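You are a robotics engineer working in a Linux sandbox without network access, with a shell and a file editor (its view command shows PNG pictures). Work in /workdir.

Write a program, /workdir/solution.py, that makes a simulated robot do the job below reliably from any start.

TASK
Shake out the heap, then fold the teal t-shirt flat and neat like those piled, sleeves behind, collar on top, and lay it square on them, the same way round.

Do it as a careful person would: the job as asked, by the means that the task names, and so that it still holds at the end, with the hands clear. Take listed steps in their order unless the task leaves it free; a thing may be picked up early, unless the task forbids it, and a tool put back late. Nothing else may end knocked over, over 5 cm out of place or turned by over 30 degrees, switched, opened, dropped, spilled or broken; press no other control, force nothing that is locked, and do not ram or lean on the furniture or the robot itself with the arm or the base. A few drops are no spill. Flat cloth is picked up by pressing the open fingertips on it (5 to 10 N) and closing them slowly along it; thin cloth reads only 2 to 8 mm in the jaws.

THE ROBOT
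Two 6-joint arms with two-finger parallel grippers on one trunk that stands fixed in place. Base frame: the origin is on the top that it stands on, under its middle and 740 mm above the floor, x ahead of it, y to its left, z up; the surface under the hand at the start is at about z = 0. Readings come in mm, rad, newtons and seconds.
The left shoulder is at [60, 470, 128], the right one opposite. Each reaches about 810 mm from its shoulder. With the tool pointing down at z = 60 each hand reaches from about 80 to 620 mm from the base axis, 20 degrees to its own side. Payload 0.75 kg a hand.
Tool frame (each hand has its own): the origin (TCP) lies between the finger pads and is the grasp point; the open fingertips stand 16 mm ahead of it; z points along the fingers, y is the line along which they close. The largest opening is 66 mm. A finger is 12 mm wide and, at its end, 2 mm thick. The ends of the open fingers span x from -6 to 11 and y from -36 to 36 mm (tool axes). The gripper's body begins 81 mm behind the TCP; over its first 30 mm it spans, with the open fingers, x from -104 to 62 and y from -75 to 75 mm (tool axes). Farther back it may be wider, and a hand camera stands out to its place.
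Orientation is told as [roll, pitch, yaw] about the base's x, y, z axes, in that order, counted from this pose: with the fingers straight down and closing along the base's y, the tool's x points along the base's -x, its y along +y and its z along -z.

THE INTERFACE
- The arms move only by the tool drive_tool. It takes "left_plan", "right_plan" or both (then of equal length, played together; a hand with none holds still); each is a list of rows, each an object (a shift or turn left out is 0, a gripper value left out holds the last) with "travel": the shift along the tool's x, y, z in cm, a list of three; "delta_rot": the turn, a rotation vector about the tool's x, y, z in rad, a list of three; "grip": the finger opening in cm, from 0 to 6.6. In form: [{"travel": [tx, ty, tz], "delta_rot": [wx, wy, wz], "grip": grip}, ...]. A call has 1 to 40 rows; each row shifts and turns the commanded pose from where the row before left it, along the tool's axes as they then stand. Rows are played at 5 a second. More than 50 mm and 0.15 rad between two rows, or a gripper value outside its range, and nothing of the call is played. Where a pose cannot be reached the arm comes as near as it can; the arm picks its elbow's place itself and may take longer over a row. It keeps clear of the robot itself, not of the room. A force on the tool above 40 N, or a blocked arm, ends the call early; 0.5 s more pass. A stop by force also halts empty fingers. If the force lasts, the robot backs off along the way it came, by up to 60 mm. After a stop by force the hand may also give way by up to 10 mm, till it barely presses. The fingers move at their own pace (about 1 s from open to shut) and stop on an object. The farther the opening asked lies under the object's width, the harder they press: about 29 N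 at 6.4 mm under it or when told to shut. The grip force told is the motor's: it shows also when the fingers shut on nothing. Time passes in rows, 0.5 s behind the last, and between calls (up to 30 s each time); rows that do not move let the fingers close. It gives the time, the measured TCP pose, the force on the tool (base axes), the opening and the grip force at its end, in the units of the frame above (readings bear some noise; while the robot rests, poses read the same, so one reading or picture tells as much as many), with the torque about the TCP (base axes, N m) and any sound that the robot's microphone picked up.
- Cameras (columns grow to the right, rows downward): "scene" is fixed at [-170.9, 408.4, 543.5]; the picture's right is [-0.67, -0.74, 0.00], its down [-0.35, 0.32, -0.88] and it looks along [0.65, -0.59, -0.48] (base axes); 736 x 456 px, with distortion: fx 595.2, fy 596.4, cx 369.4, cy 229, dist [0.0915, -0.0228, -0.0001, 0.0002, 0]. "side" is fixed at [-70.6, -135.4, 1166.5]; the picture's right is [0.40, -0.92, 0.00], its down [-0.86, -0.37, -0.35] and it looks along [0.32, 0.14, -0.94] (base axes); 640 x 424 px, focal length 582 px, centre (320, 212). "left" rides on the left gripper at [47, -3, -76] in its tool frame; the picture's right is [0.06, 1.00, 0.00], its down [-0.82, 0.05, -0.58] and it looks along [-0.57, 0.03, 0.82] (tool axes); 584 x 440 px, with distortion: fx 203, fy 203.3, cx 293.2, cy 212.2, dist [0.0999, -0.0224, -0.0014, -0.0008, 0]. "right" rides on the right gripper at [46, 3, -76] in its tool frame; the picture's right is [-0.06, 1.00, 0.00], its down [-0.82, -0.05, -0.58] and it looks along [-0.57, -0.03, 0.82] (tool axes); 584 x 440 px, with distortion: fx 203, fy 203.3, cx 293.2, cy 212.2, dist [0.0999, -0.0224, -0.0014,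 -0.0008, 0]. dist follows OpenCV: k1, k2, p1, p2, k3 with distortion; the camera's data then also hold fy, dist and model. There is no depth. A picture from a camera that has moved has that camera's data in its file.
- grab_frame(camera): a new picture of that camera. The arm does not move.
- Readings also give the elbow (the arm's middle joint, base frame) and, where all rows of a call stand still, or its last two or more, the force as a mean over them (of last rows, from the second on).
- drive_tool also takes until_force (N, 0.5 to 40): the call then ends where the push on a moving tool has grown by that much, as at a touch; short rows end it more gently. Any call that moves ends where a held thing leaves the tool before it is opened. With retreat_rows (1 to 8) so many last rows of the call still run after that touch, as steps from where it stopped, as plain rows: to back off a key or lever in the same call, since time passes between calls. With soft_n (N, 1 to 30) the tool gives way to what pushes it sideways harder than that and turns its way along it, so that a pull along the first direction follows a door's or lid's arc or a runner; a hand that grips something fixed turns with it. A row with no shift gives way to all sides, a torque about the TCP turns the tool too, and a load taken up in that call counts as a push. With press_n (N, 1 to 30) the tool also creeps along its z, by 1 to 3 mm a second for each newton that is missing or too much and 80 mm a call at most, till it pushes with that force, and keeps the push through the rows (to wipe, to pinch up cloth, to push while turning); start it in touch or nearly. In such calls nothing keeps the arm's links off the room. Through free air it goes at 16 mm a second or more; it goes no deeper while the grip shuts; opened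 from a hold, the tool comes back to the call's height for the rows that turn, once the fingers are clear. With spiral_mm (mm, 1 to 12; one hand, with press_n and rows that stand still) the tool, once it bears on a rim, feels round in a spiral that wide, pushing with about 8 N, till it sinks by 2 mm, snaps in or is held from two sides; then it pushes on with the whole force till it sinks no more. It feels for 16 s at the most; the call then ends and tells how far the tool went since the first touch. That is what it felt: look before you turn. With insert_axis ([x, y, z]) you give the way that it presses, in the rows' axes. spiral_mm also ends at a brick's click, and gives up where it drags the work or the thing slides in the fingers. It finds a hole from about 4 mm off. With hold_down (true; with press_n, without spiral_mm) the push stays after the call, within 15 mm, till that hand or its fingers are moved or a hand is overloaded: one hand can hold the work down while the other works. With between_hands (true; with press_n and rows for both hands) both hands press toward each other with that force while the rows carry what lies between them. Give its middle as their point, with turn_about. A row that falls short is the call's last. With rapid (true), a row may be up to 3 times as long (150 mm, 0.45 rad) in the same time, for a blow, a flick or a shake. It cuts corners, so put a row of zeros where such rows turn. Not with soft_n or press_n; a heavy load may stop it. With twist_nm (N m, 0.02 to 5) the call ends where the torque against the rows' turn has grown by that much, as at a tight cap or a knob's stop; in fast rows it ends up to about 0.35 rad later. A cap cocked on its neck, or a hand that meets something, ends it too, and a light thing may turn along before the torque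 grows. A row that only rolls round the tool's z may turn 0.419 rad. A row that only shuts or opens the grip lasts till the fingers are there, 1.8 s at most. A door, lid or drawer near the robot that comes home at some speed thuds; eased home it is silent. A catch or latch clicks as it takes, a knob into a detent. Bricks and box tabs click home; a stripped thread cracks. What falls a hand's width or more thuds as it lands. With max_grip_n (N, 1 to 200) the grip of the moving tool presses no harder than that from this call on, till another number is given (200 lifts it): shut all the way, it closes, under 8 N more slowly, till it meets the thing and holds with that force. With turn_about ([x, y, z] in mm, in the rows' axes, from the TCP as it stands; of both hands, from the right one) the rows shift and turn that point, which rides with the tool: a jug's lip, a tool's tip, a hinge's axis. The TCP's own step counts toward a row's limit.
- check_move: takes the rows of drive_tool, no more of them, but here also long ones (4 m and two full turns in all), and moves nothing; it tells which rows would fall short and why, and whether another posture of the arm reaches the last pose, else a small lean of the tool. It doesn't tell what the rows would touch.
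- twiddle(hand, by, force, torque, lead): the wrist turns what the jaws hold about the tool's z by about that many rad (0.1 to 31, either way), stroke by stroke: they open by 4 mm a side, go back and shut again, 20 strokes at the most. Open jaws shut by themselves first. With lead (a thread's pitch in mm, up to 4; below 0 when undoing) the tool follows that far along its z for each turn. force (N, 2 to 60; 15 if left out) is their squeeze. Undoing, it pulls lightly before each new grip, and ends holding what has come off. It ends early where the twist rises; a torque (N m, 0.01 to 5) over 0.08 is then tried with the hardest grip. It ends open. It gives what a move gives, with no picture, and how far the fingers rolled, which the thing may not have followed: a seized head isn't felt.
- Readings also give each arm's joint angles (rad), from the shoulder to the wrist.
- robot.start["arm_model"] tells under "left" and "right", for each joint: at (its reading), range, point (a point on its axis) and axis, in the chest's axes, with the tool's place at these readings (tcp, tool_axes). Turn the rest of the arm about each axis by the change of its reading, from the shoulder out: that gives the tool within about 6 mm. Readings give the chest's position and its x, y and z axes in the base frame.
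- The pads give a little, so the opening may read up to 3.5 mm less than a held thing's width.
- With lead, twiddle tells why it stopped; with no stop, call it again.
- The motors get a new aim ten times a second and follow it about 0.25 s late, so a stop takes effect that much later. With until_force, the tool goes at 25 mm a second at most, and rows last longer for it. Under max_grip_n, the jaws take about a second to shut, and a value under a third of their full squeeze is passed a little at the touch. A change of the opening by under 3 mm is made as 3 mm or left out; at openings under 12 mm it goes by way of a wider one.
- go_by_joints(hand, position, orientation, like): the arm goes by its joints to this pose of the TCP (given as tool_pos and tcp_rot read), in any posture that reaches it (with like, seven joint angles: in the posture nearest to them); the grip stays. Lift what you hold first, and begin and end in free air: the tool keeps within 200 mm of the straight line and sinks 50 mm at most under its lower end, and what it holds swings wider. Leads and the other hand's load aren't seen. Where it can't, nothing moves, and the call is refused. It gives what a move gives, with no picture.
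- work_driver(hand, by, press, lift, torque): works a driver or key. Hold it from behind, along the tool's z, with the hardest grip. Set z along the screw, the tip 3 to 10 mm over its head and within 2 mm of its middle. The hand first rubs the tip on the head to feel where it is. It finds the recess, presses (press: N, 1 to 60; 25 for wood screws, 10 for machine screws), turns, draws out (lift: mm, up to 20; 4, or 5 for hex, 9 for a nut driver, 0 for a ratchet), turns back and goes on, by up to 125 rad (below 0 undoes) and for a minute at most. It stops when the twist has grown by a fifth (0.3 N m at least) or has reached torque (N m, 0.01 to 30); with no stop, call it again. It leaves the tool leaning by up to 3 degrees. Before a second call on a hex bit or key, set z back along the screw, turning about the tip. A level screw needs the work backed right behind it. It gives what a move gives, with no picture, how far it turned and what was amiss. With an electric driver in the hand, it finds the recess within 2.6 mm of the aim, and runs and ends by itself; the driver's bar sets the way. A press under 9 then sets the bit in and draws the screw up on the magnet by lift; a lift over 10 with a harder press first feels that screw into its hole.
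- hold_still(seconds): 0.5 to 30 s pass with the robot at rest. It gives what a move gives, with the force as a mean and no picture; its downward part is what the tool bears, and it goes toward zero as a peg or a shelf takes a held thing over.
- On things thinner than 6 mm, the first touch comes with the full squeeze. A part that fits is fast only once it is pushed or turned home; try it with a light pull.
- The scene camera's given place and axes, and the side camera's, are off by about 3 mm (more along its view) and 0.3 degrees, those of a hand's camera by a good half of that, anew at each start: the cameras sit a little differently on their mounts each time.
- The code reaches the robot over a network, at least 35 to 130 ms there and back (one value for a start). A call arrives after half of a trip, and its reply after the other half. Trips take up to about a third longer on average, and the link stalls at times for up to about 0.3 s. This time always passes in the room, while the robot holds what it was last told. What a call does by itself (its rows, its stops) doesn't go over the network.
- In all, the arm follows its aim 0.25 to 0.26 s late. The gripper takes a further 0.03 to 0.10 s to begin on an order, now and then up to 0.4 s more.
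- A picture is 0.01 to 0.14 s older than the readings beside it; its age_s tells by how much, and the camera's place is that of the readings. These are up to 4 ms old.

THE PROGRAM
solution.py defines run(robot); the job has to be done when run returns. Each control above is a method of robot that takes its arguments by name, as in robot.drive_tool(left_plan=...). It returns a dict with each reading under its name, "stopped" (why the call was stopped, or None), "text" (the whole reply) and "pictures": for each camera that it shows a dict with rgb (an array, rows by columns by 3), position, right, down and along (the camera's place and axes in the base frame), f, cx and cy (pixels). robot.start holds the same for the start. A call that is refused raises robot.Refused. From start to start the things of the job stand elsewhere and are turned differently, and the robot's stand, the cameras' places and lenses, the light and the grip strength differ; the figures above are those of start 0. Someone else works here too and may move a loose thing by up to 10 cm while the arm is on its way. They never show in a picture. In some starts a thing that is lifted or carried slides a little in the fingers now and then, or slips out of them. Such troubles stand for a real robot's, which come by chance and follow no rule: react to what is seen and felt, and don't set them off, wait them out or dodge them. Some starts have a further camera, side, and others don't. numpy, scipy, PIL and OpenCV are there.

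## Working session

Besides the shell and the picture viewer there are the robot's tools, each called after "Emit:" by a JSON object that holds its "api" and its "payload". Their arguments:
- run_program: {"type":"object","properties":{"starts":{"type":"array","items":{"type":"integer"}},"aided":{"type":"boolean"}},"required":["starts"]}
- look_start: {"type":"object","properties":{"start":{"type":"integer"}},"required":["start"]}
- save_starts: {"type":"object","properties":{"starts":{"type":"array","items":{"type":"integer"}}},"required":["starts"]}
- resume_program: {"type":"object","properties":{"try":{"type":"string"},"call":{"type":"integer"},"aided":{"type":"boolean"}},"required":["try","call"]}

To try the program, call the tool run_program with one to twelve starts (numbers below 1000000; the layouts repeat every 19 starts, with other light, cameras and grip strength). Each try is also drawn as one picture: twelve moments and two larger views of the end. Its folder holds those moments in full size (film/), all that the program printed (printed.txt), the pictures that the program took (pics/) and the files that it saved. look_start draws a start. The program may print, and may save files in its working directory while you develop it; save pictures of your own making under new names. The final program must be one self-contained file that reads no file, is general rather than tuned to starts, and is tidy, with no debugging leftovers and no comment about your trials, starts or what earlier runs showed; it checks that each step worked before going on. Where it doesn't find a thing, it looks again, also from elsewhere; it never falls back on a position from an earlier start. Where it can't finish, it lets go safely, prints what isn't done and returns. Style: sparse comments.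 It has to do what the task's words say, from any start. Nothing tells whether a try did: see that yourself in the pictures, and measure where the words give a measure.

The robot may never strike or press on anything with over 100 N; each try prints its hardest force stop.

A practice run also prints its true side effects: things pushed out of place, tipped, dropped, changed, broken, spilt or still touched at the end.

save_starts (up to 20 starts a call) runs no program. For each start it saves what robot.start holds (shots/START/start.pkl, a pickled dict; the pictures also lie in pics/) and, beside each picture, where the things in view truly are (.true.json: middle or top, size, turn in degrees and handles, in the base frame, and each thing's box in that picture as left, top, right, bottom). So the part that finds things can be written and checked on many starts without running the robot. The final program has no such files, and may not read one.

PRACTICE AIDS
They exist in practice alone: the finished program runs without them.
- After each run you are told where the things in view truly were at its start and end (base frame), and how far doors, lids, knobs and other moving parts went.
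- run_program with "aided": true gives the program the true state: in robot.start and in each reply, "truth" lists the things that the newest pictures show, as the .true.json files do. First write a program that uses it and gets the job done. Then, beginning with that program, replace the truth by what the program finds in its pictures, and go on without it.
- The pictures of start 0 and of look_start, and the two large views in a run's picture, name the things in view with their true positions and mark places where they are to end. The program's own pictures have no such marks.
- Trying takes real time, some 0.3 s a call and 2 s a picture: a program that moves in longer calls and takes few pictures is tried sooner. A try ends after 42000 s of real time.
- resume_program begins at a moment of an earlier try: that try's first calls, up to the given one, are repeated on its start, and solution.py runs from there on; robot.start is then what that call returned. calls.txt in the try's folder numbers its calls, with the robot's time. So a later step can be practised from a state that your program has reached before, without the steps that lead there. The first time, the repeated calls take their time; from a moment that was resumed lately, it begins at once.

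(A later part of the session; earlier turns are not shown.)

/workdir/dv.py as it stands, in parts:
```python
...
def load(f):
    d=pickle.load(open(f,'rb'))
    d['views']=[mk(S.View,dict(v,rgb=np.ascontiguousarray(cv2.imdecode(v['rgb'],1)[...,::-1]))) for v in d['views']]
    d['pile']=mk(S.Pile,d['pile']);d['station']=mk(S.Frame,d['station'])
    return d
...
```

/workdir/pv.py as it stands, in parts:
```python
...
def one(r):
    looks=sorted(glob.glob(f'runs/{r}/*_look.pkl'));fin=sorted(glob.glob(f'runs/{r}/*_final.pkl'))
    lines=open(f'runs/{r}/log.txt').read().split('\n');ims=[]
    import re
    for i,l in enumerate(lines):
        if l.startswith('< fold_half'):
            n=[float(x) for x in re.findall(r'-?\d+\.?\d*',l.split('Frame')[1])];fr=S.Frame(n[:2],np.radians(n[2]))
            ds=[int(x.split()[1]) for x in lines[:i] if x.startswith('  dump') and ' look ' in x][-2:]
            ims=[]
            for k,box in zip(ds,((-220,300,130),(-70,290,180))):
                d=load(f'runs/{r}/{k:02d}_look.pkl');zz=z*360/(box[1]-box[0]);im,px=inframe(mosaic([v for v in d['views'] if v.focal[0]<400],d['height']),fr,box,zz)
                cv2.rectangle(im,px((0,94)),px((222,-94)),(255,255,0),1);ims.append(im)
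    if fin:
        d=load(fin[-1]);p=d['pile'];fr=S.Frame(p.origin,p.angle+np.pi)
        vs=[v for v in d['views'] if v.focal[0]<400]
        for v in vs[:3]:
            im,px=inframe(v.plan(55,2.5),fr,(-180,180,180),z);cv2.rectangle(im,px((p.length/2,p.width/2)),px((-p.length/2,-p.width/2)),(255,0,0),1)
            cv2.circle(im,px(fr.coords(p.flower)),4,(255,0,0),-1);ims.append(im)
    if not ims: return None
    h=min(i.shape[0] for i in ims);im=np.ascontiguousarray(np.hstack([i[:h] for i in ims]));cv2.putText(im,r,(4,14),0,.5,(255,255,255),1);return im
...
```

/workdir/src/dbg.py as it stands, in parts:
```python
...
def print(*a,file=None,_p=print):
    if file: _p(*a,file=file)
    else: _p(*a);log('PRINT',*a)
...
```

View /workdir/v/a.png

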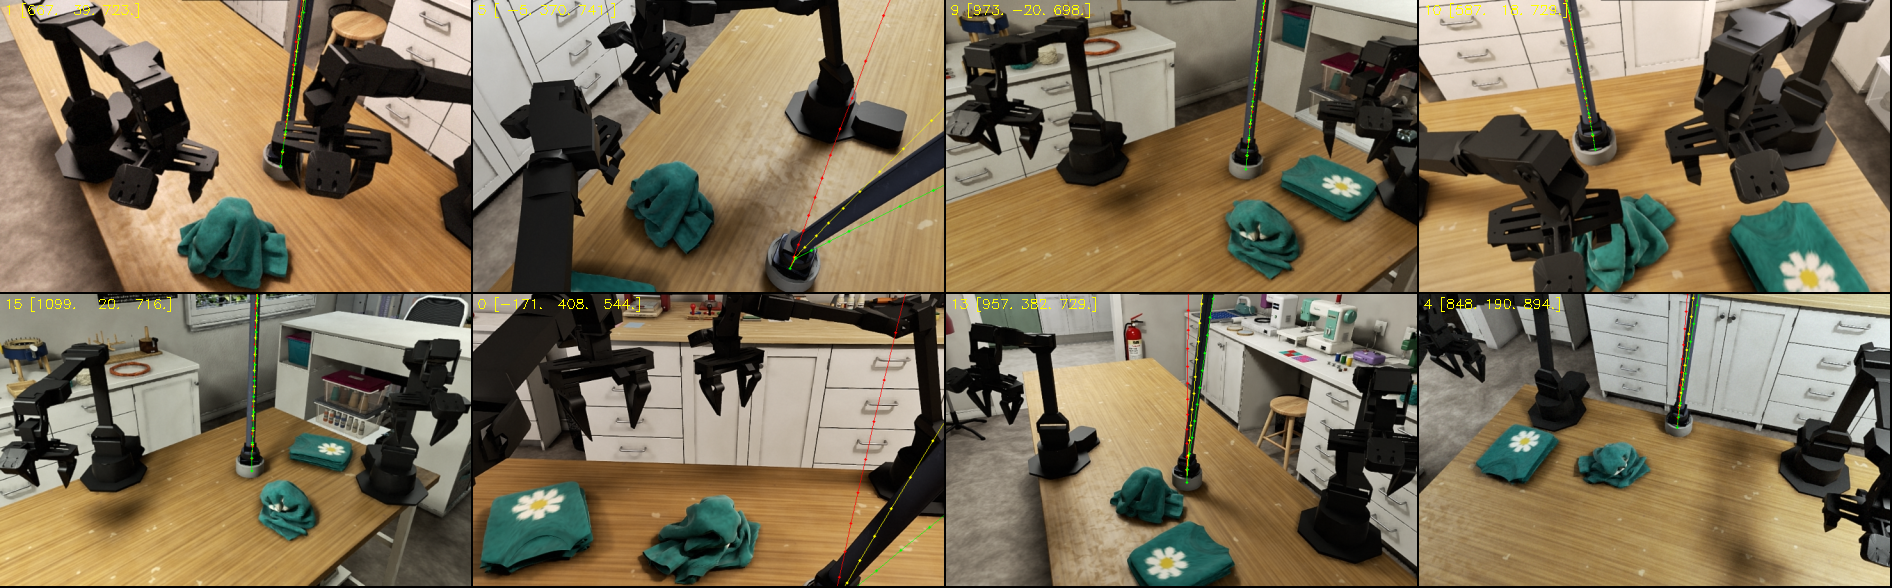

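```bash
cd /workdir && grep -h "^pile" runs/02[14]*/log.txt | cut -c1-60 | paste - <(ls -d runs/02[14]*) ; cat hm.py; sed -i 's/v.focal\[0\]<400/v.focal[0]<260/g; s/v.focal\[0\]>400/v.focal[0]>260/g' *.py; python - <<'EOF'
from dv import *
for k in (38,42,47,53):
    d=load(sorted(glob.glob(f'runs/024_start{k}/*_look.pkl'))[0]);print(k,[(v.focal[0].round(),v.position.round(),v.rgb.shape) for v in d['views'][-2:]])
EOF
```

```text
pile Pile([509.6 254.8],-21.1,223x191x35,fl [548.7 239.5]) s	runs/021_start0
pile Pile([518.8 134.6],-48.6,222x189x35,fl [548.3 103.8]) s	runs/021_start1
pile Pile([366.6 339.2],7.6,220x184x35,fl [409.  346.1]) sta	runs/021_start10
pile Pile([247.7 297.4],-16.1,223x189x28,fl [289.8 284.6]) s	runs/021_start12
pile Pile([338.3 124. ],-31.2,220x189x40,fl [372.8 101.2]) s	runs/021_start13
pile Pile([-130.3  262.9],68.3,226x190x36,fl [-113.6  300.5]	runs/021_start15
pile Pile([423.7 173.6],-31.0,222x188x34,fl [460.  152.8]) s	runs/021_start16
pile Pile([477.4 187.2],-42.9,221x186x36,fl [509.8 160.3]) s	runs/021_start2
pile Pile([424.  86.],-71.6,226x191x33,fl [439.9  46.3]) sta	runs/021_start3
pile Pile([ 300.5 -476.4],177.1,224x186x34,fl [ 258.8 -474.8	runs/021_start4
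pile Pile([272.7 280.7],14.5,221x185x36,fl [314.5 289.2]) st	runs/021_start5
pile Pile([480.6 279.6],-47.7,218x183x35,fl [508.7 248.6]) s	runs/021_start7
pile Pile([511.7 258.3],-20.1,225x194x35,fl [550.7 242.3]) s	runs/024_start38
pile Pile([517.6 131.2],-47.3,225x186x35,fl [547.2 101.8]) s	runs/024_start39
pile Pile([420.1  85.6],-71.6,224x192x37,fl [433.8  45.9]) s	runs/024_start41
pile Pile([ 296.8 -477.3],176.5,221x190x35,fl [ 255.8 -473.9	runs/024_start42
pile Pile([270.4 270.6],14.1,215x181x32,fl [310.7 280.8]) st	runs/024_start43
pile Pile([310.8 133.6],-62.8,222x185x36,fl [330.6  96. ]) s	runs/024_start44
pile Pile([486.9 281.1],-47.9,223x188x35,fl [515.9 250.4]) s	runs/024_start45
pile Pile([ 49.8 228.6],55.1,224x188x35,fl [ 74.8 262.4]) st	runs/024_start47
pile Pile([363.6 340.5],7.2,221x189x36,fl [405.2 344.8]) sta	runs/024_start48
pile Pile([339.4 119.7],-30.4,222x191x39,fl [374.3  96.8]) s	runs/024_start51
pile Pile([-133.6  258.4],68.6,228x188x35,fl [-119.1  297. ]	runs/024_start53
pile Pile([427.4 161.6],-39.5,221x186x36,fl [461.  136.2]) s	runs/024_start55
from dv import *
ims=[]
for f in [f for a in sys.argv[1:] for f in sorted(glob.glob('runs/'+a+'*.pkl'))]:
    d=load(f);s=S.Sight(d['views'],d['height'],d['pile']);m=s.points.mean(0)
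    c=Canvas(mosaic(d['views'],3),(m[0]-290,m[0]+290,m[1]-290,m[1]+290),0.7);c.mask(s.cloth,(255,0,255))
    H=sorted(S.hems(s),key=lambda h:h[1])
    for (fr,e),col in zip(H[:2],((255,255,255),(255,0,0))): c.line(fr.place([(110,154),(0,154),(0,-154),(110,-154)]),col,False)
    c.text(f[14:-9]+' '+' '.join('%.1f'%e for _,e in H[:3]));ims.append(c.im)
sheet(ims,9)
38 [(np.float64(203.0), array([ 148., -221.,  433.]), (440, 584, 3)), (np.float64(582.0), array([ 72.,  -9., 858.]), (424, 640, 3))]
42 [(np.float64(203.0), array([ 119., -365.,  429.]), (440, 584, 3)), (np.float64(578.0), array([ -29.,  239., 1102.]), (424, 640, 3))]
47 [(np.float64(203.0), array([ 161., -205.,  427.]), (440, 584, 3)), (np.float64(582.0), array([ 508.,  -86., 1013.]), (424, 640, 3))]
53 [(np.float64(203.0), array([ 170., -167.,  423.]), (440, 584, 3)), (np.float64(582.0), array([ 521.,    9., 1097.]), (424, 640, 3))]
```

```bash
cd /workdir && wc -l src/*.py && cat mk.sh && cat src/motion.py
```

```text
  106 src/dbg.py
   11 src/e10.py
   13 src/e11.py
   15 src/e12.py
   19 src/e13.py
   17 src/e14.py
   20 src/e2.py
   16 src/e3.py
   18 src/e4.py
   39 src/e5.py
    6 src/e6.py
   10 src/e7.py
   11 src/e8.py
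   11 src/e9.py
  687 src/job.py
  334 src/motion.py
  145 src/shapes.py
  325 src/vision.py
 1803 total
cd /workdir; cat src/motion.py src/vision.py src/shapes.py src/job.py src/dbg.py ${1:+src/$1.py} > solution.py; python -c "import solution"
import re

import cv2
import numpy as np
from scipy import ndimage
from scipy.optimize import least_squares, minimize
from scipy.spatial.transform import Rotation as Rot

FINGERS_DOWN = np.diag([-1.0, 1.0, -1.0])
TIP = 16.0
OPEN = 66.0
UPRIGHT = np.zeros(2)
# Balls that cover a hand: x, y, z from the fingertips in tool axes, and radius.
HAND_BALLS = np.array([[0, 0, -10, 10], [0, 0, -55, 24], [0, 0, -118, 36], [0, 52, -112, 24], [0, -52, -112, 24],
                       [-76, 0, -125, 32], [42, 0, -112, 20], [0, 0, -170, 36], [0, 0, -216, 34]], float)
MAST_BALLS = np.array([[0, 0, 15, 52], [0, 0, 70, 36]] + [[0, 0, z, 22] for z in range(110, 700, 30)], float)


class Setback(Exception):
    """A step did not work."""


class NoWay(Setback):
    """A move was not begun, as the arms cannot make it safely."""


def norm(v):
    return float(np.linalg.norm(v))


def unit(v):
    return np.asarray(v, float) / max(norm(v), 1e-9)


def heading(angle):
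    return np.array([np.cos(angle), np.sin(angle)])


def bearing(v):
    return float(np.arctan2(v[1], v[0]))


def wrap(angle):
    return (angle + np.pi) % (2 * np.pi) - np.pi


def perp(v):
    return np.array([-v[1], v[0]])


def at(xy, z):
    return np.array([xy[0], xy[1], z], float)


def turn(vector):
    return cv2.Rodrigues(np.asarray(vector, float))[0]


def turn_between(a, b):
    return Rot.from_matrix(a.T @ b).as_rotvec()


def tool_axes(yaw, lean):
    """Fingers down, turned by yaw, then swung toward the level vector lean by its length."""
    return turn([lean[1], -lean[0], 0.0]) @ turn([0.0, 0.0, yaw]) @ FINGERS_DOWN


def gap(a, b):
    return float((np.linalg.norm(a[:, None, :3] - b[:, :3], axis=-1) - a[:, None, 3] - b[:, 3]).min())


class Arm:
    """One arm's geometry, calibration and aim. Places are those of the fingertips."""

    def __init__(self, name, start):
        self.name = name
        model = start["arm_model"][name]
        points = np.array(model["point"])
        self.shoulder = points[1] + start["chest position"]
        self.side = np.sign(self.shoulder[1])
        self.upper = norm(points[3] - points[1])
        self.fore = norm(points[5] - points[3])
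        self.hand = norm(model["tcp"] - points[5]) + TIP
        self.fixed = np.r_[MAST_BALLS, [[*self.shoulder[:2], 25, 128]]]
        self.home = at(self.shoulder + [230, -60 * self.side, 0], 300)
        self.errors = np.zeros(9)
        self.mount = np.zeros(6)
        self.note(start)
        self.command = self.reading
        self.adopt(*self.reading)
        self.grip = self.opening if self.opening > 15 else 0.0

    def note(self, reply):
        axes = Rot.from_euler("xyz", reply[self.name + "_tcp_rot"]).as_matrix() @ FINGERS_DOWN
        self.reading = (reply[self.name + "_tool_pos"] + TIP * axes[:, 2], axes)
        self.opening = reply[self.name + "_opening"]
        self.force = np.array(reply[self.name + "_wrist_force"])

    def adopt(self, tip, axes):
        self.tip = tip
        self.lean = unit(axes[:2, 2]) * np.arccos(np.clip(-axes[2, 2], -1, 1))
        rest = tool_axes(0.0, self.lean).T @ axes
        middle = self.azimuth(tip)
        self.yaw = middle + wrap(np.arctan2(rest[0, 1], rest[0, 0]) - middle)

    def holds(self):
        return self.grip == 0 and 0.7 < self.opening < 30

    def azimuth(self, place):
        return bearing(np.asarray(place)[:2] - self.shoulder[:2])

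    def distance(self, place):
        return norm(np.asarray(place)[:2] - self.shoulder[:2])

    def elbow_and_wrist(self, tip, axes):
        d = tip - self.hand * axes[:, 2] - self.shoulder
        span = norm(d)
        bend = np.arccos(np.clip((self.upper**2 + span**2 - self.fore**2) / (2 * self.upper * span), -1, 1))
        rise = np.arctan2(norm(d[:2]), d[2]) - bend
        return self.shoulder + at(unit(d[:2]) * np.sin(rise), np.cos(rise)) * self.upper, self.shoulder + d

    def balls(self, tip, axes):
        elbow, wrist = self.elbow_and_wrist(tip, axes)
        forearm = np.c_[np.linspace(wrist, elbow, 7)[1:], np.full(6, 30.0)]
        return np.r_[np.c_[tip + HAND_BALLS[:, :3] @ axes.T, HAND_BALLS[:, 3]], forearm]

    def joints(self, tip, axes):
        elbow, wrist = self.elbow_and_wrist(tip, axes)
        across, along = at(perp(heading(self.azimuth(wrist))), 0.0), unit(wrist - elbow)
        return [(np.array([0.0, 0.0, 1.0]), self.shoulder), (across, self.shoulder), (across, elbow),
                (along, wrist), (unit(np.cross(along, axes[:, 2])), wrist), (axes[:, 2], wrist)]

    def correction(self, joints, errors):
        """The rigid motion from where the hand is read to where it truly is."""
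        rotation, shift = np.eye(3), errors[6:9].copy()
        for (axis, point), error in zip(joints, errors):
            step = turn(axis * error)
            shift += rotation @ (point - step @ point)
            rotation = rotation @ step
        return rotation, shift

    def true_tip(self):
        rotation, shift = self.correction(self.joints(*self.reading), self.errors)
        return rotation @ self.reading[0] + shift

    def strain(self, tip, axes):
        """Above zero where the pose is out of comfortable reach."""
        elbow, wrist = self.elbow_and_wrist(tip, axes)
        span = norm(wrist - self.shoulder)
        bend = np.arccos(np.clip(unit(wrist - elbow) @ axes[:, 2], -1, 1))
        return max((span - (self.upper + self.fore - 18)) / 100, bend - 2.05)

    def reach(self, height):
        """How far from the shoulder the fingertips get at that height, with the hand stretched out."""
        return np.sqrt((self.upper + self.fore + self.hand - 30)**2 - (height - self.shoulder[2])**2)

    def axes_for(self, tip, yaw, lean):
        """The tool's axes, rolled back where the wrist would meet its stop."""
        axes = self.leaning_axes(tip, yaw, lean)
        offset = yaw - self.azimuth(tip)
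        if abs(offset) < 1.8:
            return axes
        elbow, wrist = self.elbow_and_wrist(tip, axes)
        hinge = np.cross(unit(wrist - elbow), axes[:, 2])
        roll = offset + wrap(np.arctan2(-hinge @ axes[:, 0], hinge @ axes[:, 1]) - offset)
        return axes @ turn([0, 0, (roll - np.clip(roll, -2.88, 2.88)) * np.clip(4 * norm(hinge) - 1, 0, 1)])

    def leaning_axes(self, tip, yaw, lean):
        """The tool's axes, leaning further from the shoulder where tip is otherwise out of reach."""
        if self.strain(tip, tool_axes(yaw, lean)) <= 0:
            return tool_axes(yaw, lean)
        out = heading(self.azimuth(tip))
        straight = out * np.arctan2(self.distance(tip), self.shoulder[2] - tip[2])

        def leaning(share):
            return tool_axes(yaw, lean + share * (straight - lean))

        high = next((share for share in np.arange(1, 17) / 16 if self.strain(tip, leaning(share)) <= 0), 1.0)
        low = high - 1 / 16
        for _ in range(6):
            mid = (low + high) / 2
            low, high = (mid, high) if self.strain(tip, leaning(mid)) > 0 else (low, mid)
        return leaning(high)

    def pose(self):
        return self.tip, self.axes_for(self.tip, self.yaw, self.lean)

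    def command_for(self, tip, axes):
        rotation, shift = self.correction(self.joints(tip, axes), self.errors)
        return rotation.T @ (tip - shift), rotation.T @ axes

    def mast_gap(self, tip, axes, opening):
        """How far the fingertips stay from the zone round the mast's foot that the robot keeps them out of."""
        tip, axes = self.command_for(tip, axes)
        return min(norm((tip + axes @ (x, y * opening / 2, 0))[:2]) for x in (-6, 6) for y in (-1, 1)) - 68

    def route(self, tip, **end):
        """Steps to tip that swerve round the mast and the arm's own base."""
        count = max(1, int(norm(tip - self.tip) / 90))
        steps = []
        for t in np.arange(1, count + 1) / count:
            place = self.tip + t * (tip - self.tip)
            for centre in (np.zeros(2), self.shoulder[:2]):
                first, last = (min(200.0, norm(p[:2] - centre)) for p in (self.tip, tip))
                radius = min(200.0, first + 300 * t, last + 300 * (1 - t))
                place[:2] = centre + unit(place[:2] - centre) * max(radius, norm(place[:2] - centre))
            steps.append({"tip": place, **{k: getattr(self, k) + t * (v - getattr(self, k)) for k, v in end.items()}})
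        return steps

    def leg(self, step, count):
        """Rows from the present aim to that of step, the poses on the way, and the state after them."""
        tip, yaw = np.asarray(step.get("tip", self.tip), float), step.get("yaw", self.yaw)
        lean, grip = np.asarray(step.get("lean", self.lean), float), step.get("grip", self.grip)
        last_tip, last_axes = self.command
        first_tip, first_axes = self.command_for(*self.pose())
        lag, twist = last_tip - first_tip, turn_between(first_axes, last_axes)
        rows, poses = [], []
        for t in np.arange(1, count + 1) / count:
            place = self.tip + t * (tip - self.tip)
            poses.append((place, self.axes_for(place, self.yaw + t * (yaw - self.yaw), self.lean + t * (lean - self.lean))))
            place, axes = self.command_for(*poses[-1])
            place, axes = place + (1 - t) * lag, axes @ turn((1 - t) * twist)
            travel = place - last_tip - TIP * (axes[:, 2] - last_axes[:, 2])
            rows.append({"travel": (last_axes.T @ travel / 10).tolist(),
                         "delta_rot": turn_between(last_axes, axes).tolist(),
                         "grip": float(np.clip(grip, 0, OPEN)) / 10})
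            last_tip, last_axes = place, axes
        return rows, poses, (tip, yaw, lean, grip, (last_tip, last_axes))

    def state(self):
        return self.tip, self.yaw, self.lean, self.grip, self.command

    def restore(self, state):
        self.tip, self.yaw, self.lean, self.grip, self.command = state


class Mover:
    def __init__(self, robot):
        self.robot = robot
        self.arms = (Arm("left", robot.start), Arm("right", robot.start))
        self.reply = robot.start

    def clearance(self, poses):
        """The least gap between the arms at these poses, and from them to the rest of the robot."""
        balls = [arm.balls(*pose) for arm, pose in poses.items()]
        gaps = [gap(b, arm.fixed) for b, arm in zip(balls, poses)]
        return min(gaps + [gap(*balls)] if len(balls) == 2 else gaps)

    def rows_for(self, paths, speed, rapid):
        most_travel, most_turn = (148.0, 0.44) if rapid else (49.5, 0.148)
        plans, aims = {arm: [] for arm in paths}, []
        standing = {arm: arm.pose() for arm in self.arms}
        least = min(0.0, self.clearance(standing) - 3)
        for k in range(max(map(len, paths.values()))):
            steps = {arm: path[k] if k < len(path) else {} for arm, path in paths.items()}
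            count = 1
            for arm, step in steps.items():
                way = norm(step.get("tip", arm.tip) - arm.tip)
                count = max(count, step.get("rows", 1), int(np.ceil(5 * way / step.get("speed", speed))))
            while True:
                legs = {arm: arm.leg(step, count) for arm, step in steps.items()}
                excess = max(max(norm(row["delta_rot"]) / most_turn, 10 * norm(row["travel"]) / most_travel)
                             for leg in legs.values() for row in leg[0])
                if excess <= 1:
                    break
                if count > 120:
                    raise NoWay("no smooth way for the arm")
                count = max(count + 1, int(count * min(excess, 3)))
            for i in range(count):
                if self.clearance({**standing, **{arm: leg[1][i] for arm, leg in legs.items()}}) < least:
                    raise NoWay("an arm would touch the robot")
            for arm, (rows, _, state) in legs.items():
                plans[arm] += rows
                arm.restore(state)
            aims += [(k, {arm: dict(zip(("tip", "yaw", "lean", "grip"), arm.state())) for arm in paths})] * count
        return plans, aims

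    def go(self, paths, speed=240.0, **options):
        """Play paths together. A path is a list of steps: dicts of tip, yaw, lean, grip, rows and speed."""
        before = [arm.state() for arm in self.arms]
        try:
            plans, aims = self.rows_for(paths, speed, options.get("rapid"))
        except NoWay:
            for arm, state in zip(self.arms, before):
                arm.restore(state)
            raise
        size = int(np.ceil(len(aims) / np.ceil(len(aims) / 40)))
        for first in range(0, len(aims), size):
            self.reply = self.robot.drive_tool(
                **{arm.name + "_plan": rows[first:first + size] for arm, rows in plans.items()}, **options)
            for arm in self.arms:
                arm.note(self.reply)
            short = re.search("out of reach.*", self.reply["text"])
            why = self.reply["stopped"] or short and short[0]
            if not why:
                continue
            row = re.search(r"row (\d+)", why)
            k, aim = aims[min(first + (int(row[1]) - 1 if row else 0), len(aims) - 1)]
            for arm in paths:
                arm.command, arm.grip = arm.reading, aim[arm]["grip"]
                arm.adopt(arm.true_tip(), arm.reading[1])
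            rest = {arm: [aim[arm]] + path[k + 1:] for arm, path in paths.items()}
            # Cloth that only settles in the jaws stops a move too.
            if "left the tool" in why and all(arm.holds() for arm in paths if arm.grip == 0):
                return self.go(rest, speed, **options)
            if not self.reply["stopped"]:
                if any(len(path) > 1 for path in rest.values()):
                    return self.go({arm: [{**path[0], **(path[1:] or [{}])[0]}] + path[2:] for arm, path in rest.items()},
                                   speed, **options)
                if all(norm(arm.tip - aim[arm]["tip"]) < 25 for arm in paths):
                    return
            raise Setback(why.split(";")[0])

    def travel(self, goals):
        """Take the hands to their goals: straight, or else turning them beside their own shoulders first."""
        def paths(goals):
            return {arm: arm.route(**goal) + [{}] for arm, goal in goals.items()}

        try:
            self.go(paths(goals))
        except NoWay:
            for arm in goals:
                self.go(paths({arm: dict(tip=arm.home)}))
            self.go({arm: [dict(goal, tip=arm.home)] for arm, goal in goals.items()})
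            for arm, goal in goals.items():
                self.go(paths({arm: goal}))

    def settle(self, arms, sag=(-25, 14)):
        """In free air, take what the hands are off their aims as a fault of the commands."""
        for arm in arms:
            error = arm.true_tip() - arm.tip
            error[2] -= np.clip(error[2], *sag)
            turned = norm(turn_between(arm.command[1], arm.reading[1])) > 0.15
            arm.command = (arm.command[0] + error, arm.reading[1] if turned else arm.command[1])
```

```bash
cd /workdir && cat src/vision.py && cat src/shapes.py
```

```text
CELL = 2.0
MAP_X, MAP_Y = np.meshgrid(np.arange(800, -440, -CELL), np.arange(760, -760, -CELL), indexing="ij")
MAP_XY = np.stack([MAP_X, MAP_Y], -1)
WOOD = np.array([170.0, 131.0, 75.0])


def cells(points):
    """Map column and row of places on the table."""
    points = np.asarray(points, float)
    return np.stack([MAP_Y[0, 0] - points[..., 1], MAP_X[0, 0] - points[..., 0]], -1) / CELL


def places(pixels):
    pixels = np.asarray(pixels, float)
    return np.stack([MAP_X[0, 0] - CELL * pixels[..., 1], MAP_Y[0, 0] - CELL * pixels[..., 0]], -1)


def sample(field, points):
    u, v = np.moveaxis(cells(points), -1, 0)
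    return ndimage.map_coordinates(field, [np.ravel(v), np.ravel(u)], output=float, order=1,
                                   mode="nearest").reshape(np.shape(u))


def morph(mask, operation, radius):
    size = 2 * int(round(radius / CELL)) + 1
    disc = cv2.getStructuringElement(cv2.MORPH_ELLIPSE, (size, size))
    return cv2.morphologyEx(mask.astype(np.uint8), operation, disc) > 0


def area(mask):
    return float(mask.sum()) * CELL**2


def patches(mask, least):
    """The connected parts of mask that have at least that area, largest first."""
    labels, _ = ndimage.label(mask)
    sizes = np.bincount(labels.ravel())[1:] * CELL**2
    return [labels == k + 1 for k in np.argsort(-sizes) if sizes[k] >= least]


def hull(points):
    mask = np.zeros(MAP_X.shape, np.uint8)
    cv2.fillConvexPoly(mask, cv2.convexHull(np.round(cells(points)).astype(np.int32)), 1)
    return mask > 0


def depth_inside(mask):
    """The distance to mask's edge, below zero outside."""
    inside, outside = (cv2.distanceTransform(m.astype(np.uint8), cv2.DIST_L2, 0) for m in (mask, ~mask))
    return np.where(mask, inside - 0.5, 0.5 - outside) * CELL


def near(centre, radius):
    return np.hypot(MAP_X - centre[0], MAP_Y - centre[1]) < radius


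def is_teal(rgb):
    r, g, b = np.moveaxis(rgb.astype(np.float32), -1, 0)
    return (g - r > 0.09 * (g + r) + 4) & (b > 0.4 * g) & (b < 1.4 * g)


def warmth(rgb):
    r, g, b = np.moveaxis(rgb.astype(np.float32), -1, 0)
    return (r - b) * (r >= g)


def wood_colour(rgb):
    """The median colour of the warmest part of a picture, or None if it shows little wood."""
    pixels = rgb[::3, ::3].reshape(-1, 3).astype(float)
    pixels = pixels[(warmth(pixels) > 35) & (pixels.max(1) < 250)]
    if len(pixels) < 1500:
        return None
    share = warmth(pixels) / pixels[:, 0]
    return np.median(pixels[share >= np.median(share)], axis=0)


class View:
    """A picture with its camera's pose."""

    def __init__(self, picture, gains=1.0):
        self.rgb = np.clip(picture["rgb"] * gains, 0, 255).astype(np.uint8)
        self.position = np.array(picture["position"], float)
        self.axes = np.array([picture["right"], picture["down"], picture["along"]], float).T
        self.focal = np.array([picture["f"], picture.get("fy", picture["f"])], float)
        self.centre = np.array([picture["cx"], picture["cy"]], float)
        self.dist = picture.get("dist", [0.0] * 5)
        warm = warmth(self.rgb)
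        self.wood_warmth = float(np.percentile(np.r_[warm[warm > 35], 100], 80))

    def moved(self, rotation, shift, mount=np.zeros(6)):
        view = object.__new__(View)
        view.__dict__.update(self.__dict__)
        view.position = rotation @ (self.position + self.axes @ mount[3:]) + shift
        view.axes = rotation @ self.axes @ turn(mount[:3])
        return view

    def remounted(self, mount):
        return self.moved(np.eye(3), 0.0, mount)

    def project(self, points):
        d = (np.asarray(points, float) - self.position) @ self.axes
        depth = np.maximum(d[..., 2], 1e-3)
        x, y = d[..., 0] / depth, d[..., 1] / depth
        k1, k2, p1, p2, k3 = self.dist
        behind = x * x + y * y > 3.0
        r2 = np.minimum(x * x + y * y, 3.0)
        gain = 1 + r2 * (k1 + r2 * (k2 + r2 * k3))
        pixels = np.stack([x * gain + 2 * p1 * x * y + p2 * (r2 + 2 * x * x),
                           y * gain + 2 * p2 * x * y + p1 * (r2 + 2 * y * y)], -1) * self.focal + self.centre
        pixels[behind] = -99.0
        return pixels

    def plan(self, height=0.0, most_slant=1.6):
        """The picture laid on the map, true for things at that height. Black where unseen."""
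        within = near(self.position, most_slant * (self.position[2] - height))
        pixels = np.full(MAP_XY.shape, -99, np.float32)
        pixels[within] = self.project(np.pad(MAP_XY[within], ((0, 0), (0, 1)), constant_values=height))
        inside = ((pixels > 1) & (pixels < np.array(self.rgb.shape[1::-1]) - 2)).all(-1)
        return cv2.remap(self.rgb, pixels, None, cv2.INTER_LINEAR) * inside[..., None]

    def cast(self, points, height):
        """Where points appear on the plan for that height."""
        rays = np.asarray(points, float) - self.position
        return self.position[:2] + rays[..., :2] * (height - self.position[2]) / rays[..., 2:]

    def is_wood(self, plan, share=0.45):
        return warmth(plan) > share * self.wood_warmth


def grain(view, most_slant=1.6):
    """The fine pattern of the table top on the map, and where it is seen."""
    plan = view.plan(0.0, most_slant)
    wood = morph(view.is_wood(plan), cv2.MORPH_CLOSE, 10)
    weight = (morph(wood, cv2.MORPH_ERODE, 5) & ~morph(is_teal(plan), cv2.MORPH_DILATE, 12)).astype(np.float32)
    light = np.log(cv2.cvtColor(plan, cv2.COLOR_RGB2GRAY).astype(np.float32) + 5) * weight
    fine, coarse = (cv2.GaussianBlur(light, (0, 0), s) / (cv2.GaussianBlur(weight, (0, 0), s) + 1e-3) for s in (0.8, 5))
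    return (fine - coarse) * weight, weight


def grain_matches(reference, view, search, half=22):
    """Pixels of view and the places on the table that they show."""
    pattern, seen = grain(view)
    usable = np.minimum(*(cv2.blur(m, (2 * half + 1,) * 2) for m in (seen, reference[1]))) > 0.75
    edge = half + search
    here, there = [], []
    for v, u in np.argwhere(usable[edge:-edge:14, edge:-edge:14]) * 14 + edge:
        score = cv2.matchTemplate(reference[0][v - edge:v + edge + 1, u - edge:u + edge + 1],
                                  pattern[v - half:v + half + 1, u - half:u + half + 1], cv2.TM_CCOEFF_NORMED)
        j, i = np.unravel_index(score.argmax(), score.shape)
        if score[j, i] < 0.45 or min(i, j) == 0 or max(i, j) == 2 * search:
            continue
        s = score[j - 1:j + 2, i - 1:i + 2].astype(float)
        mixed = (s[0, 2] + s[2, 0] - s[0, 0] - s[2, 2]) / 4
        sharpness = np.array([[2 * s[1, 1] - s[1, 0] - s[1, 2], mixed], [mixed, 2 * s[1, 1] - s[0, 1] - s[2, 1]]])
        if np.linalg.eigvalsh(sharpness)[0] > 0.002:
            fraction = np.linalg.solve(sharpness, [(s[1, 2] - s[1, 0]) / 2, (s[2, 1] - s[0, 1]) / 2])
            here.append([u, v])
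            there.append([u + i - search, v + j - search] + np.clip(fraction, -1, 1))
    if len(here) < 12:
        return None
    here, there = (np.pad(places(p), ((0, 0), (0, 1))) for p in (here, there))
    return view.project(here), there


def register(reference, view, searches=(22, 8, 4), spread=(0.08, 20.0)):
    """The change of view's pose that lays its table pattern on the reference, with the matches."""
    mount, scale = np.zeros(6), np.repeat(spread, 3)
    for search in searches:
        found = grain_matches(reference, view.remounted(mount), search)
        if found is None:
            return None
        pixels, points = found
        for tolerance in (8, 3, 1.5) if search > 4 else (1,):
            mount = least_squares(lambda x: np.r_[(view.remounted(x).project(points) - pixels).ravel(), x / scale],
                                  mount, loss="cauchy", f_scale=tolerance, x_scale=scale).x
    good = np.linalg.norm(view.remounted(mount).project(points) - pixels, axis=1) < 2.0
    if good.sum() < 12 or good.mean() < 0.6:
        return None
    return mount, pixels[good], points[good]


def hand_view(arm, view, joints, errors, mount):
    return view.moved(*arm.correction(joints, errors), mount)


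def fit_arm(arm, samples):
    """Joint offsets and camera mount from pictures matched to the table."""
    spread = np.array([0.015, 0.008, 0.008, 0.05, 0.05, 0.05, 6, 6, 3, 0.004, 0.004, 0.004, 1.5, 1.5, 1.5])

    def misfit(x):
        parts = [(hand_view(arm, view, joints, x[:9], x[9:]).project(points) - pixels).ravel() / np.sqrt(len(pixels) / 6)
                 for view, joints, pixels, points in samples]
        return np.concatenate(parts + [x / spread])

    x = least_squares(misfit, np.r_[arm.errors, arm.mount], x_scale=spread, loss="soft_l1").x
    arm.errors, arm.mount = x[:9], x[9:]


class Sight:
    """What several views together show at one height: cloth is what one sees teal and none sees as table."""

    def __init__(self, views, height, pile=None):
        self.views = views
        teal, self.wood, self.white = (np.zeros(MAP_X.shape, bool) for _ in range(3))
        self.seen = near((0, 0), 60)
        for view in views:
            plan = view.plan(height, 1.3)
            clear = ~morph(hull(view.cast(pile.corners(), height)), cv2.MORPH_DILATE, 5) if pile else True
            green = is_teal(plan)
            print_ = prints(plan, green)
            teal |= (green | print_) & clear
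            self.white |= print_ & clear
            for patch in patches(morph(view.is_wood(plan) & ~print_, cv2.MORPH_OPEN, 2), 1500):
                self.wood |= patch
            self.seen |= green | (plan.max(-1) > 75)
        self.seen |= self.wood
        self.teal = morph(ndimage.binary_fill_holes(teal & ~self.wood), cv2.MORPH_OPEN, 4)
        self.cloth = (patches(self.teal, 5000) or [np.zeros_like(teal)])[0]
        self.points = MAP_XY[self.cloth]
        self.depth = depth_inside(self.cloth)

    def inward(self, place, distance):
        """The point that lies so much deeper in the cloth than place."""
        ring = np.array([heading(angle) for angle in np.arange(8) * np.pi / 4])
        return place + distance * unit(sample(self.depth, place + 12 * ring) @ ring)


def prints(plan, teal):
    """Where a plan shows the flower print: white petals on the cloth and what they enclose."""
    bright = plan.min(-1) > 2.2 * np.median(np.r_[plan[teal].min(-1), 30]) + 15
    found = np.zeros_like(teal)
    labels, _ = ndimage.label(ndimage.binary_fill_holes(morph(teal, cv2.MORPH_CLOSE, 2)) & ~teal)
    for k, box in enumerate(ndimage.find_objects(labels)):
        hole = labels[box] == k + 1
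        if 200 < area(hole) < 12000 and bright[box][hole].mean() > 0.45:
            found[box] |= hole
    return found


class Eyes:
    """The cameras. Hand pictures are tied to one another by the grain of the table."""

    POSES = [(300, 260, 230, -0.9, -0.1, 0.2), (250, 170, 190, -2.0, 0.1, 0.2), (330, 160, 210, -2.3, -0.1, -0.25),
             (150, 190, 190, -1.2, -0.25, 0.1), (200, 160, 200, 0.0, -0.3, -0.3), (300, 230, 340, -0.6, 0.25, -0.1),
             (140, 300, 280, -1.9, -0.2, -0.3), (360, 400, 300, 0.0, 0.2, 0.0)]

    def __init__(self, mover):
        self.mover = mover
        self.overhead = ["side"] if "side" in mover.reply["pictures"] else []
        self.atlas = None
        self.casts = {}

    def grab(self, camera):
        """A new view, with the camera's colour cast taken out by the colour of the table."""
        picture = self.mover.robot.grab_frame(camera=camera)["pictures"][camera]
        colours = self.casts.setdefault(camera, [])
        colour = wood_colour(picture["rgb"])
        if colour is not None:
            colours.append(colour)
        return View(picture, WOOD / np.median(colours or [WOOD], axis=0))

    def extend(self, view):
        pattern, seen = grain(view, 1.2)
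        self.atlas = np.where(self.atlas[1] > 0, self.atlas[0], pattern), np.maximum(self.atlas[1], seen)

    def calibrate(self):
        """Measure how far each hand truly lies from its readings. Returns the views taken."""
        arms = self.mover.arms
        self.mover.go({arm: arm.route(at(arm.shoulder + [210, 30 * arm.side, 0], 300), yaw=0.3 * arm.side,
                                      lean=UPRIGHT, grip=OPEN) for arm in arms})
        fixed = [self.grab(camera) for camera in self.overhead + ["scene"]]
        self.atlas = grain(fixed[0], 2.5)
        shots = {arm: [] for arm in arms}
        for x, y, z, yaw, *lean in self.POSES:
            self.mover.go({arm: [dict(tip=np.array([x, y * arm.side, z]), yaw=yaw * arm.side,
                                      lean=np.multiply(lean, [1, arm.side])), {}] for arm in arms})
            for arm in arms:
                shots[arm].append((self.grab(arm.name), arm.joints(*arm.reading)))
        for _ in range(2):
            views = []
            for arm in arms:
                samples = []
                for view, joints in shots[arm]:
                    guess = hand_view(arm, view, joints, arm.errors, arm.mount)
                    found = register(self.atlas, guess)
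                    if found:
                        samples.append((view, joints, *found[1:]))
                        views.append(guess.remounted(found[0]))
                fit_arm(arm, samples)
            for view in views:
                self.extend(view)
        return fixed + (views or [hand_view(arm, *shot, arm.errors, arm.mount) for arm in arms for shot in shots[arm]])

    def from_hand(self, arm):
        view = hand_view(arm, self.grab(arm.name), arm.joints(*arm.reading), arm.errors, arm.mount)
        found = register(self.atlas, view, (8, 4), (0.01, 3.0))
        if found:
            view = view.remounted(found[0])
            self.extend(view)
        return view

    def glance(self, arms):
        return [self.from_hand(arm) for arm in arms] + [self.grab(camera) for camera in self.overhead]

    def perch(self, arm, centre, height, back, swing):
        """Steps to a pose from which the hand's camera looks down on centre."""
        angle = arm.azimuth(centre) + swing * arm.side
        radius = np.clip(arm.distance(centre) - back, 190, 430)
        place = arm.shoulder[:2] + radius * heading(angle)
        place = unit(place) * max(norm(place), 210)
        tilt = np.arctan2(norm(centre - place) + 47, height + 92) - 0.15
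        yaw = arm.azimuth(place) + wrap(bearing(centre - place) - arm.azimuth(place))
        rise = [dict(tip=at(arm.tip, 130))] if arm.tip[2] < 125 else []
        return rise, dict(tip=at(place, height), yaw=yaw, lean=unit(centre - place) * min(tilt, 0.6), grip=OPEN)

    def look(self, centre, arms=None, height=360.0, back=200.0, swing=0.0):
        arms = arms or self.mover.arms
        poses = {arm: self.perch(arm, np.asarray(centre, float), height, back, swing) for arm in arms}
        if any(rise for rise, _ in poses.values()):
            self.mover.go({arm: rise for arm, (rise, _) in poses.items() if rise})
        self.mover.travel({arm: pose for arm, (_, pose) in poses.items()})
        self.mover.settle(arms)
        return self.glance(arms)


# Half of the spread shirt's outline: distance from the hem, distance from the middle line.
HALF_SHIRT = np.array([(0, 0), (2, 157), (253, 159), (254, 196), (330, 237), (388, 158), (416, 100), (434, 51), (423, 0)])
SHIRT_LENGTH = 434.0
BODY_HALF = 158.0


def trace(corners, step=12.0):
    return np.concatenate([np.linspace(a, b, int(norm(b - a) / step) + 1, endpoint=False)
                           for a, b in zip(corners[:-1], corners[1:])])


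SHIRT_OUTLINE = trace(np.r_[HALF_SHIRT, HALF_SHIRT[-2::-1] * [1, -1]].astype(float))
BODY_OUTLINE = SHIRT_OUTLINE[(SHIRT_OUTLINE[:, 0] < 240) | (SHIRT_OUTLINE[:, 0] > 395)]


def grid(along, across, count=(8, 12)):
    return np.stack(np.meshgrid(np.linspace(*along, count[0]), np.linspace(*across, count[1])), -1).reshape(-1, 2)


class Frame:
    """Axes on the table. For the shirt they start at the hem's middle and point to the collar and to the left."""

    def __init__(self, origin, angle):
        self.origin, self.angle = np.asarray(origin, float), float(angle)
        self.along = heading(angle)
        self.across = perp(self.along)

    def place(self, coords):
        return self.origin + np.asarray(coords, float) @ np.array([self.along, self.across])

    def coords(self, points):
        return (points - self.origin) @ np.array([self.along, self.across]).T


def fit_outline(depth, outline, guesses):
    """The frame that lays outline best on the edge of a shape, and its cost."""
    fits = [least_squares(lambda x: sample(depth, Frame(x[:2], x[2]).place(outline)), [*guess.origin, guess.angle],
                          loss="cauchy", f_scale=5, x_scale=(1, 1, 0.005), max_nfev=40)
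            for guess in guesses]
    best = min(fits, key=lambda fit: fit.cost)
    return Frame(best.x[:2], wrap(best.x[2])), best.cost / len(outline)


def extreme(points, direction, band=4.0):
    reach = points @ unit(direction)
    return points[reach > reach.max() - band].mean(0)


def borders(coords, low, high):
    """The median right and left border of a shape between two distances along its frame."""
    rows = [coords[(coords[:, 0] >= s) & (coords[:, 0] < s + 6), 1] for s in np.arange(low, high, 6)]
    ends = [(row.min(), row.max()) for row in rows if len(row)]
    if not ends:
        raise Setback("the cloth is not where it should be")
    return np.median(ends, axis=0)


def hems(sight):
    """Frames in which the cloth ends like the shirt's hem, each with its misfit in mm."""
    outline = trace(np.array([(110, 154), (0, 154), (0, -154), (110, -154)], float))
    inside, outside = grid((25, 130), (-125, 125)), grid((15, 60), (-190, 190), (4, 2))
    found = []
    for angle in np.arange(0, 2 * np.pi, np.pi / 12):
        coords = Frame((0, 0), angle).coords(sight.points)
        low = np.percentile(coords[:, 0], 1.5)
        end = coords[coords[:, 0] < low + 90, 1]
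        guess = Frame(Frame((0, 0), angle).place((low, (end.min() + end.max()) / 2)), angle)
        frame, _ = fit_outline(sight.depth, outline, [guess])
        misfit = (np.minimum(abs(sample(sight.depth, frame.place(outline))), 30).mean()
                  + 40 * (sample(sight.depth, frame.place(inside)) < 0).mean()
                  + 10 * (sample(sight.depth, frame.place(outside)) > 0).mean())
        if all(norm(frame.origin - other.origin) > 30 for other, _ in found):
            found.append((frame, misfit))
    return found


class Pile(Frame):
    """The pile: its axes start at its middle and point from the collars to the fold."""

    def __init__(self, origin, angle, length=222.0, width=180.0, height=42.0):
        super().__init__(origin, angle)
        self.length, self.width, self.height = length, width, height
        self.flower = self.place((45, 0))

    def corners(self):
        return np.array([at(self.place((s * self.length / 2, v * self.width / 2)), z)
                         for s in (1, -1) for v in (1, -1) for z in (0, self.height)])

    def gap(self, balls):
        offsets = np.c_[abs(self.coords(balls[:, :2])), balls[:, 2]] - (self.length / 2, self.width / 2, self.height + 6)
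        return float((np.linalg.norm(np.maximum(offsets, 0), axis=1) - balls[:, 3]).min())

    def footprint(self):
        return hull(self.corners()[:, :2])


def flowers(view, height):
    """The middles of the whole flower prints that view shows, taken to lie at that height."""
    plan = view.plan(height, 2.5)
    return [MAP_XY[patch].mean(0) for patch in patches(prints(plan, is_teal(plan)), 2200)]


def locate_flower(views, guess, radius=70.0):
    """The point nearest to the lines of sight to the flower at about guess, or None if no view shows it."""
    matrix, target, seen = np.diag([0, 0, 2e-3]), np.array([0, 0, 2e-3 * guess[2]]), False
    for view in views:
        for place in flowers(view, guess[2]):
            if norm(place - guess[:2]) < radius:
                ray = unit(at(place, guess[2]) - view.position)
                across = np.eye(3) - np.outer(ray, ray)
                matrix, target, seen = matrix + across, target + across @ view.position, True
    return np.linalg.solve(matrix, target) if seen else None


def fit_pile(views, flower):
    """The pile under that flower, and how ill its outline fits."""
    sight = Sight(views, 0.7 * flower[2])
    depth = depth_inside(sight.teal & near(flower, 200))
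    outline = trace(np.array([(-105, 90), (111, 90), (111, -90), (-105, -90), (-105, 90)], float))
    guesses = [Frame(flower[:2] - 45 * heading(angle), angle) for angle in np.arange(0, 2 * np.pi, np.pi / 12)]
    guesses.sort(key=lambda guess: np.minimum(abs(sample(depth, guess.place(outline))), 20).mean())
    frame, cost = fit_outline(depth, outline, guesses[:1])
    coords = frame.coords(MAP_XY[depth > 0])
    coords = coords[(abs(coords) < (135, 110)).all(1)]
    right, left = borders(coords, -80, 80)
    front, back = borders(coords[:, ::-1], -66, 66)
    front = min(front, *(borders(coords[:, ::-1], v - 9, v + 9)[0] for v in (-52, 52)))
    pile = Pile(frame.place(((front + back) / 2, (left + right) / 2)), frame.angle, back - front, left - right, flower[2])
    pile.flower = flower[:2]
    return pile, cost


def table_top(views):
    """The table on the map: the hull of what most views show as wood around the robot."""
    votes = np.zeros(MAP_X.shape)
    for view in views:
        plan = view.plan(0.0, 1.5)
        votes += 1.5 * view.is_wood(plan, 0.62) - (~view.is_wood(plan) & ~is_teal(plan) & (plan.max(-1) > 60))
    wood = morph(morph(votes > 0, cv2.MORPH_CLOSE, 6), cv2.MORPH_OPEN, 16)
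    parts = [part for part in patches(wood, 10000) if area(part & near((80, 0), 300)) > 5000]
    if not parts:
        raise Setback("the table is not seen")
    return hull(MAP_XY[np.any(parts, axis=0)])
```

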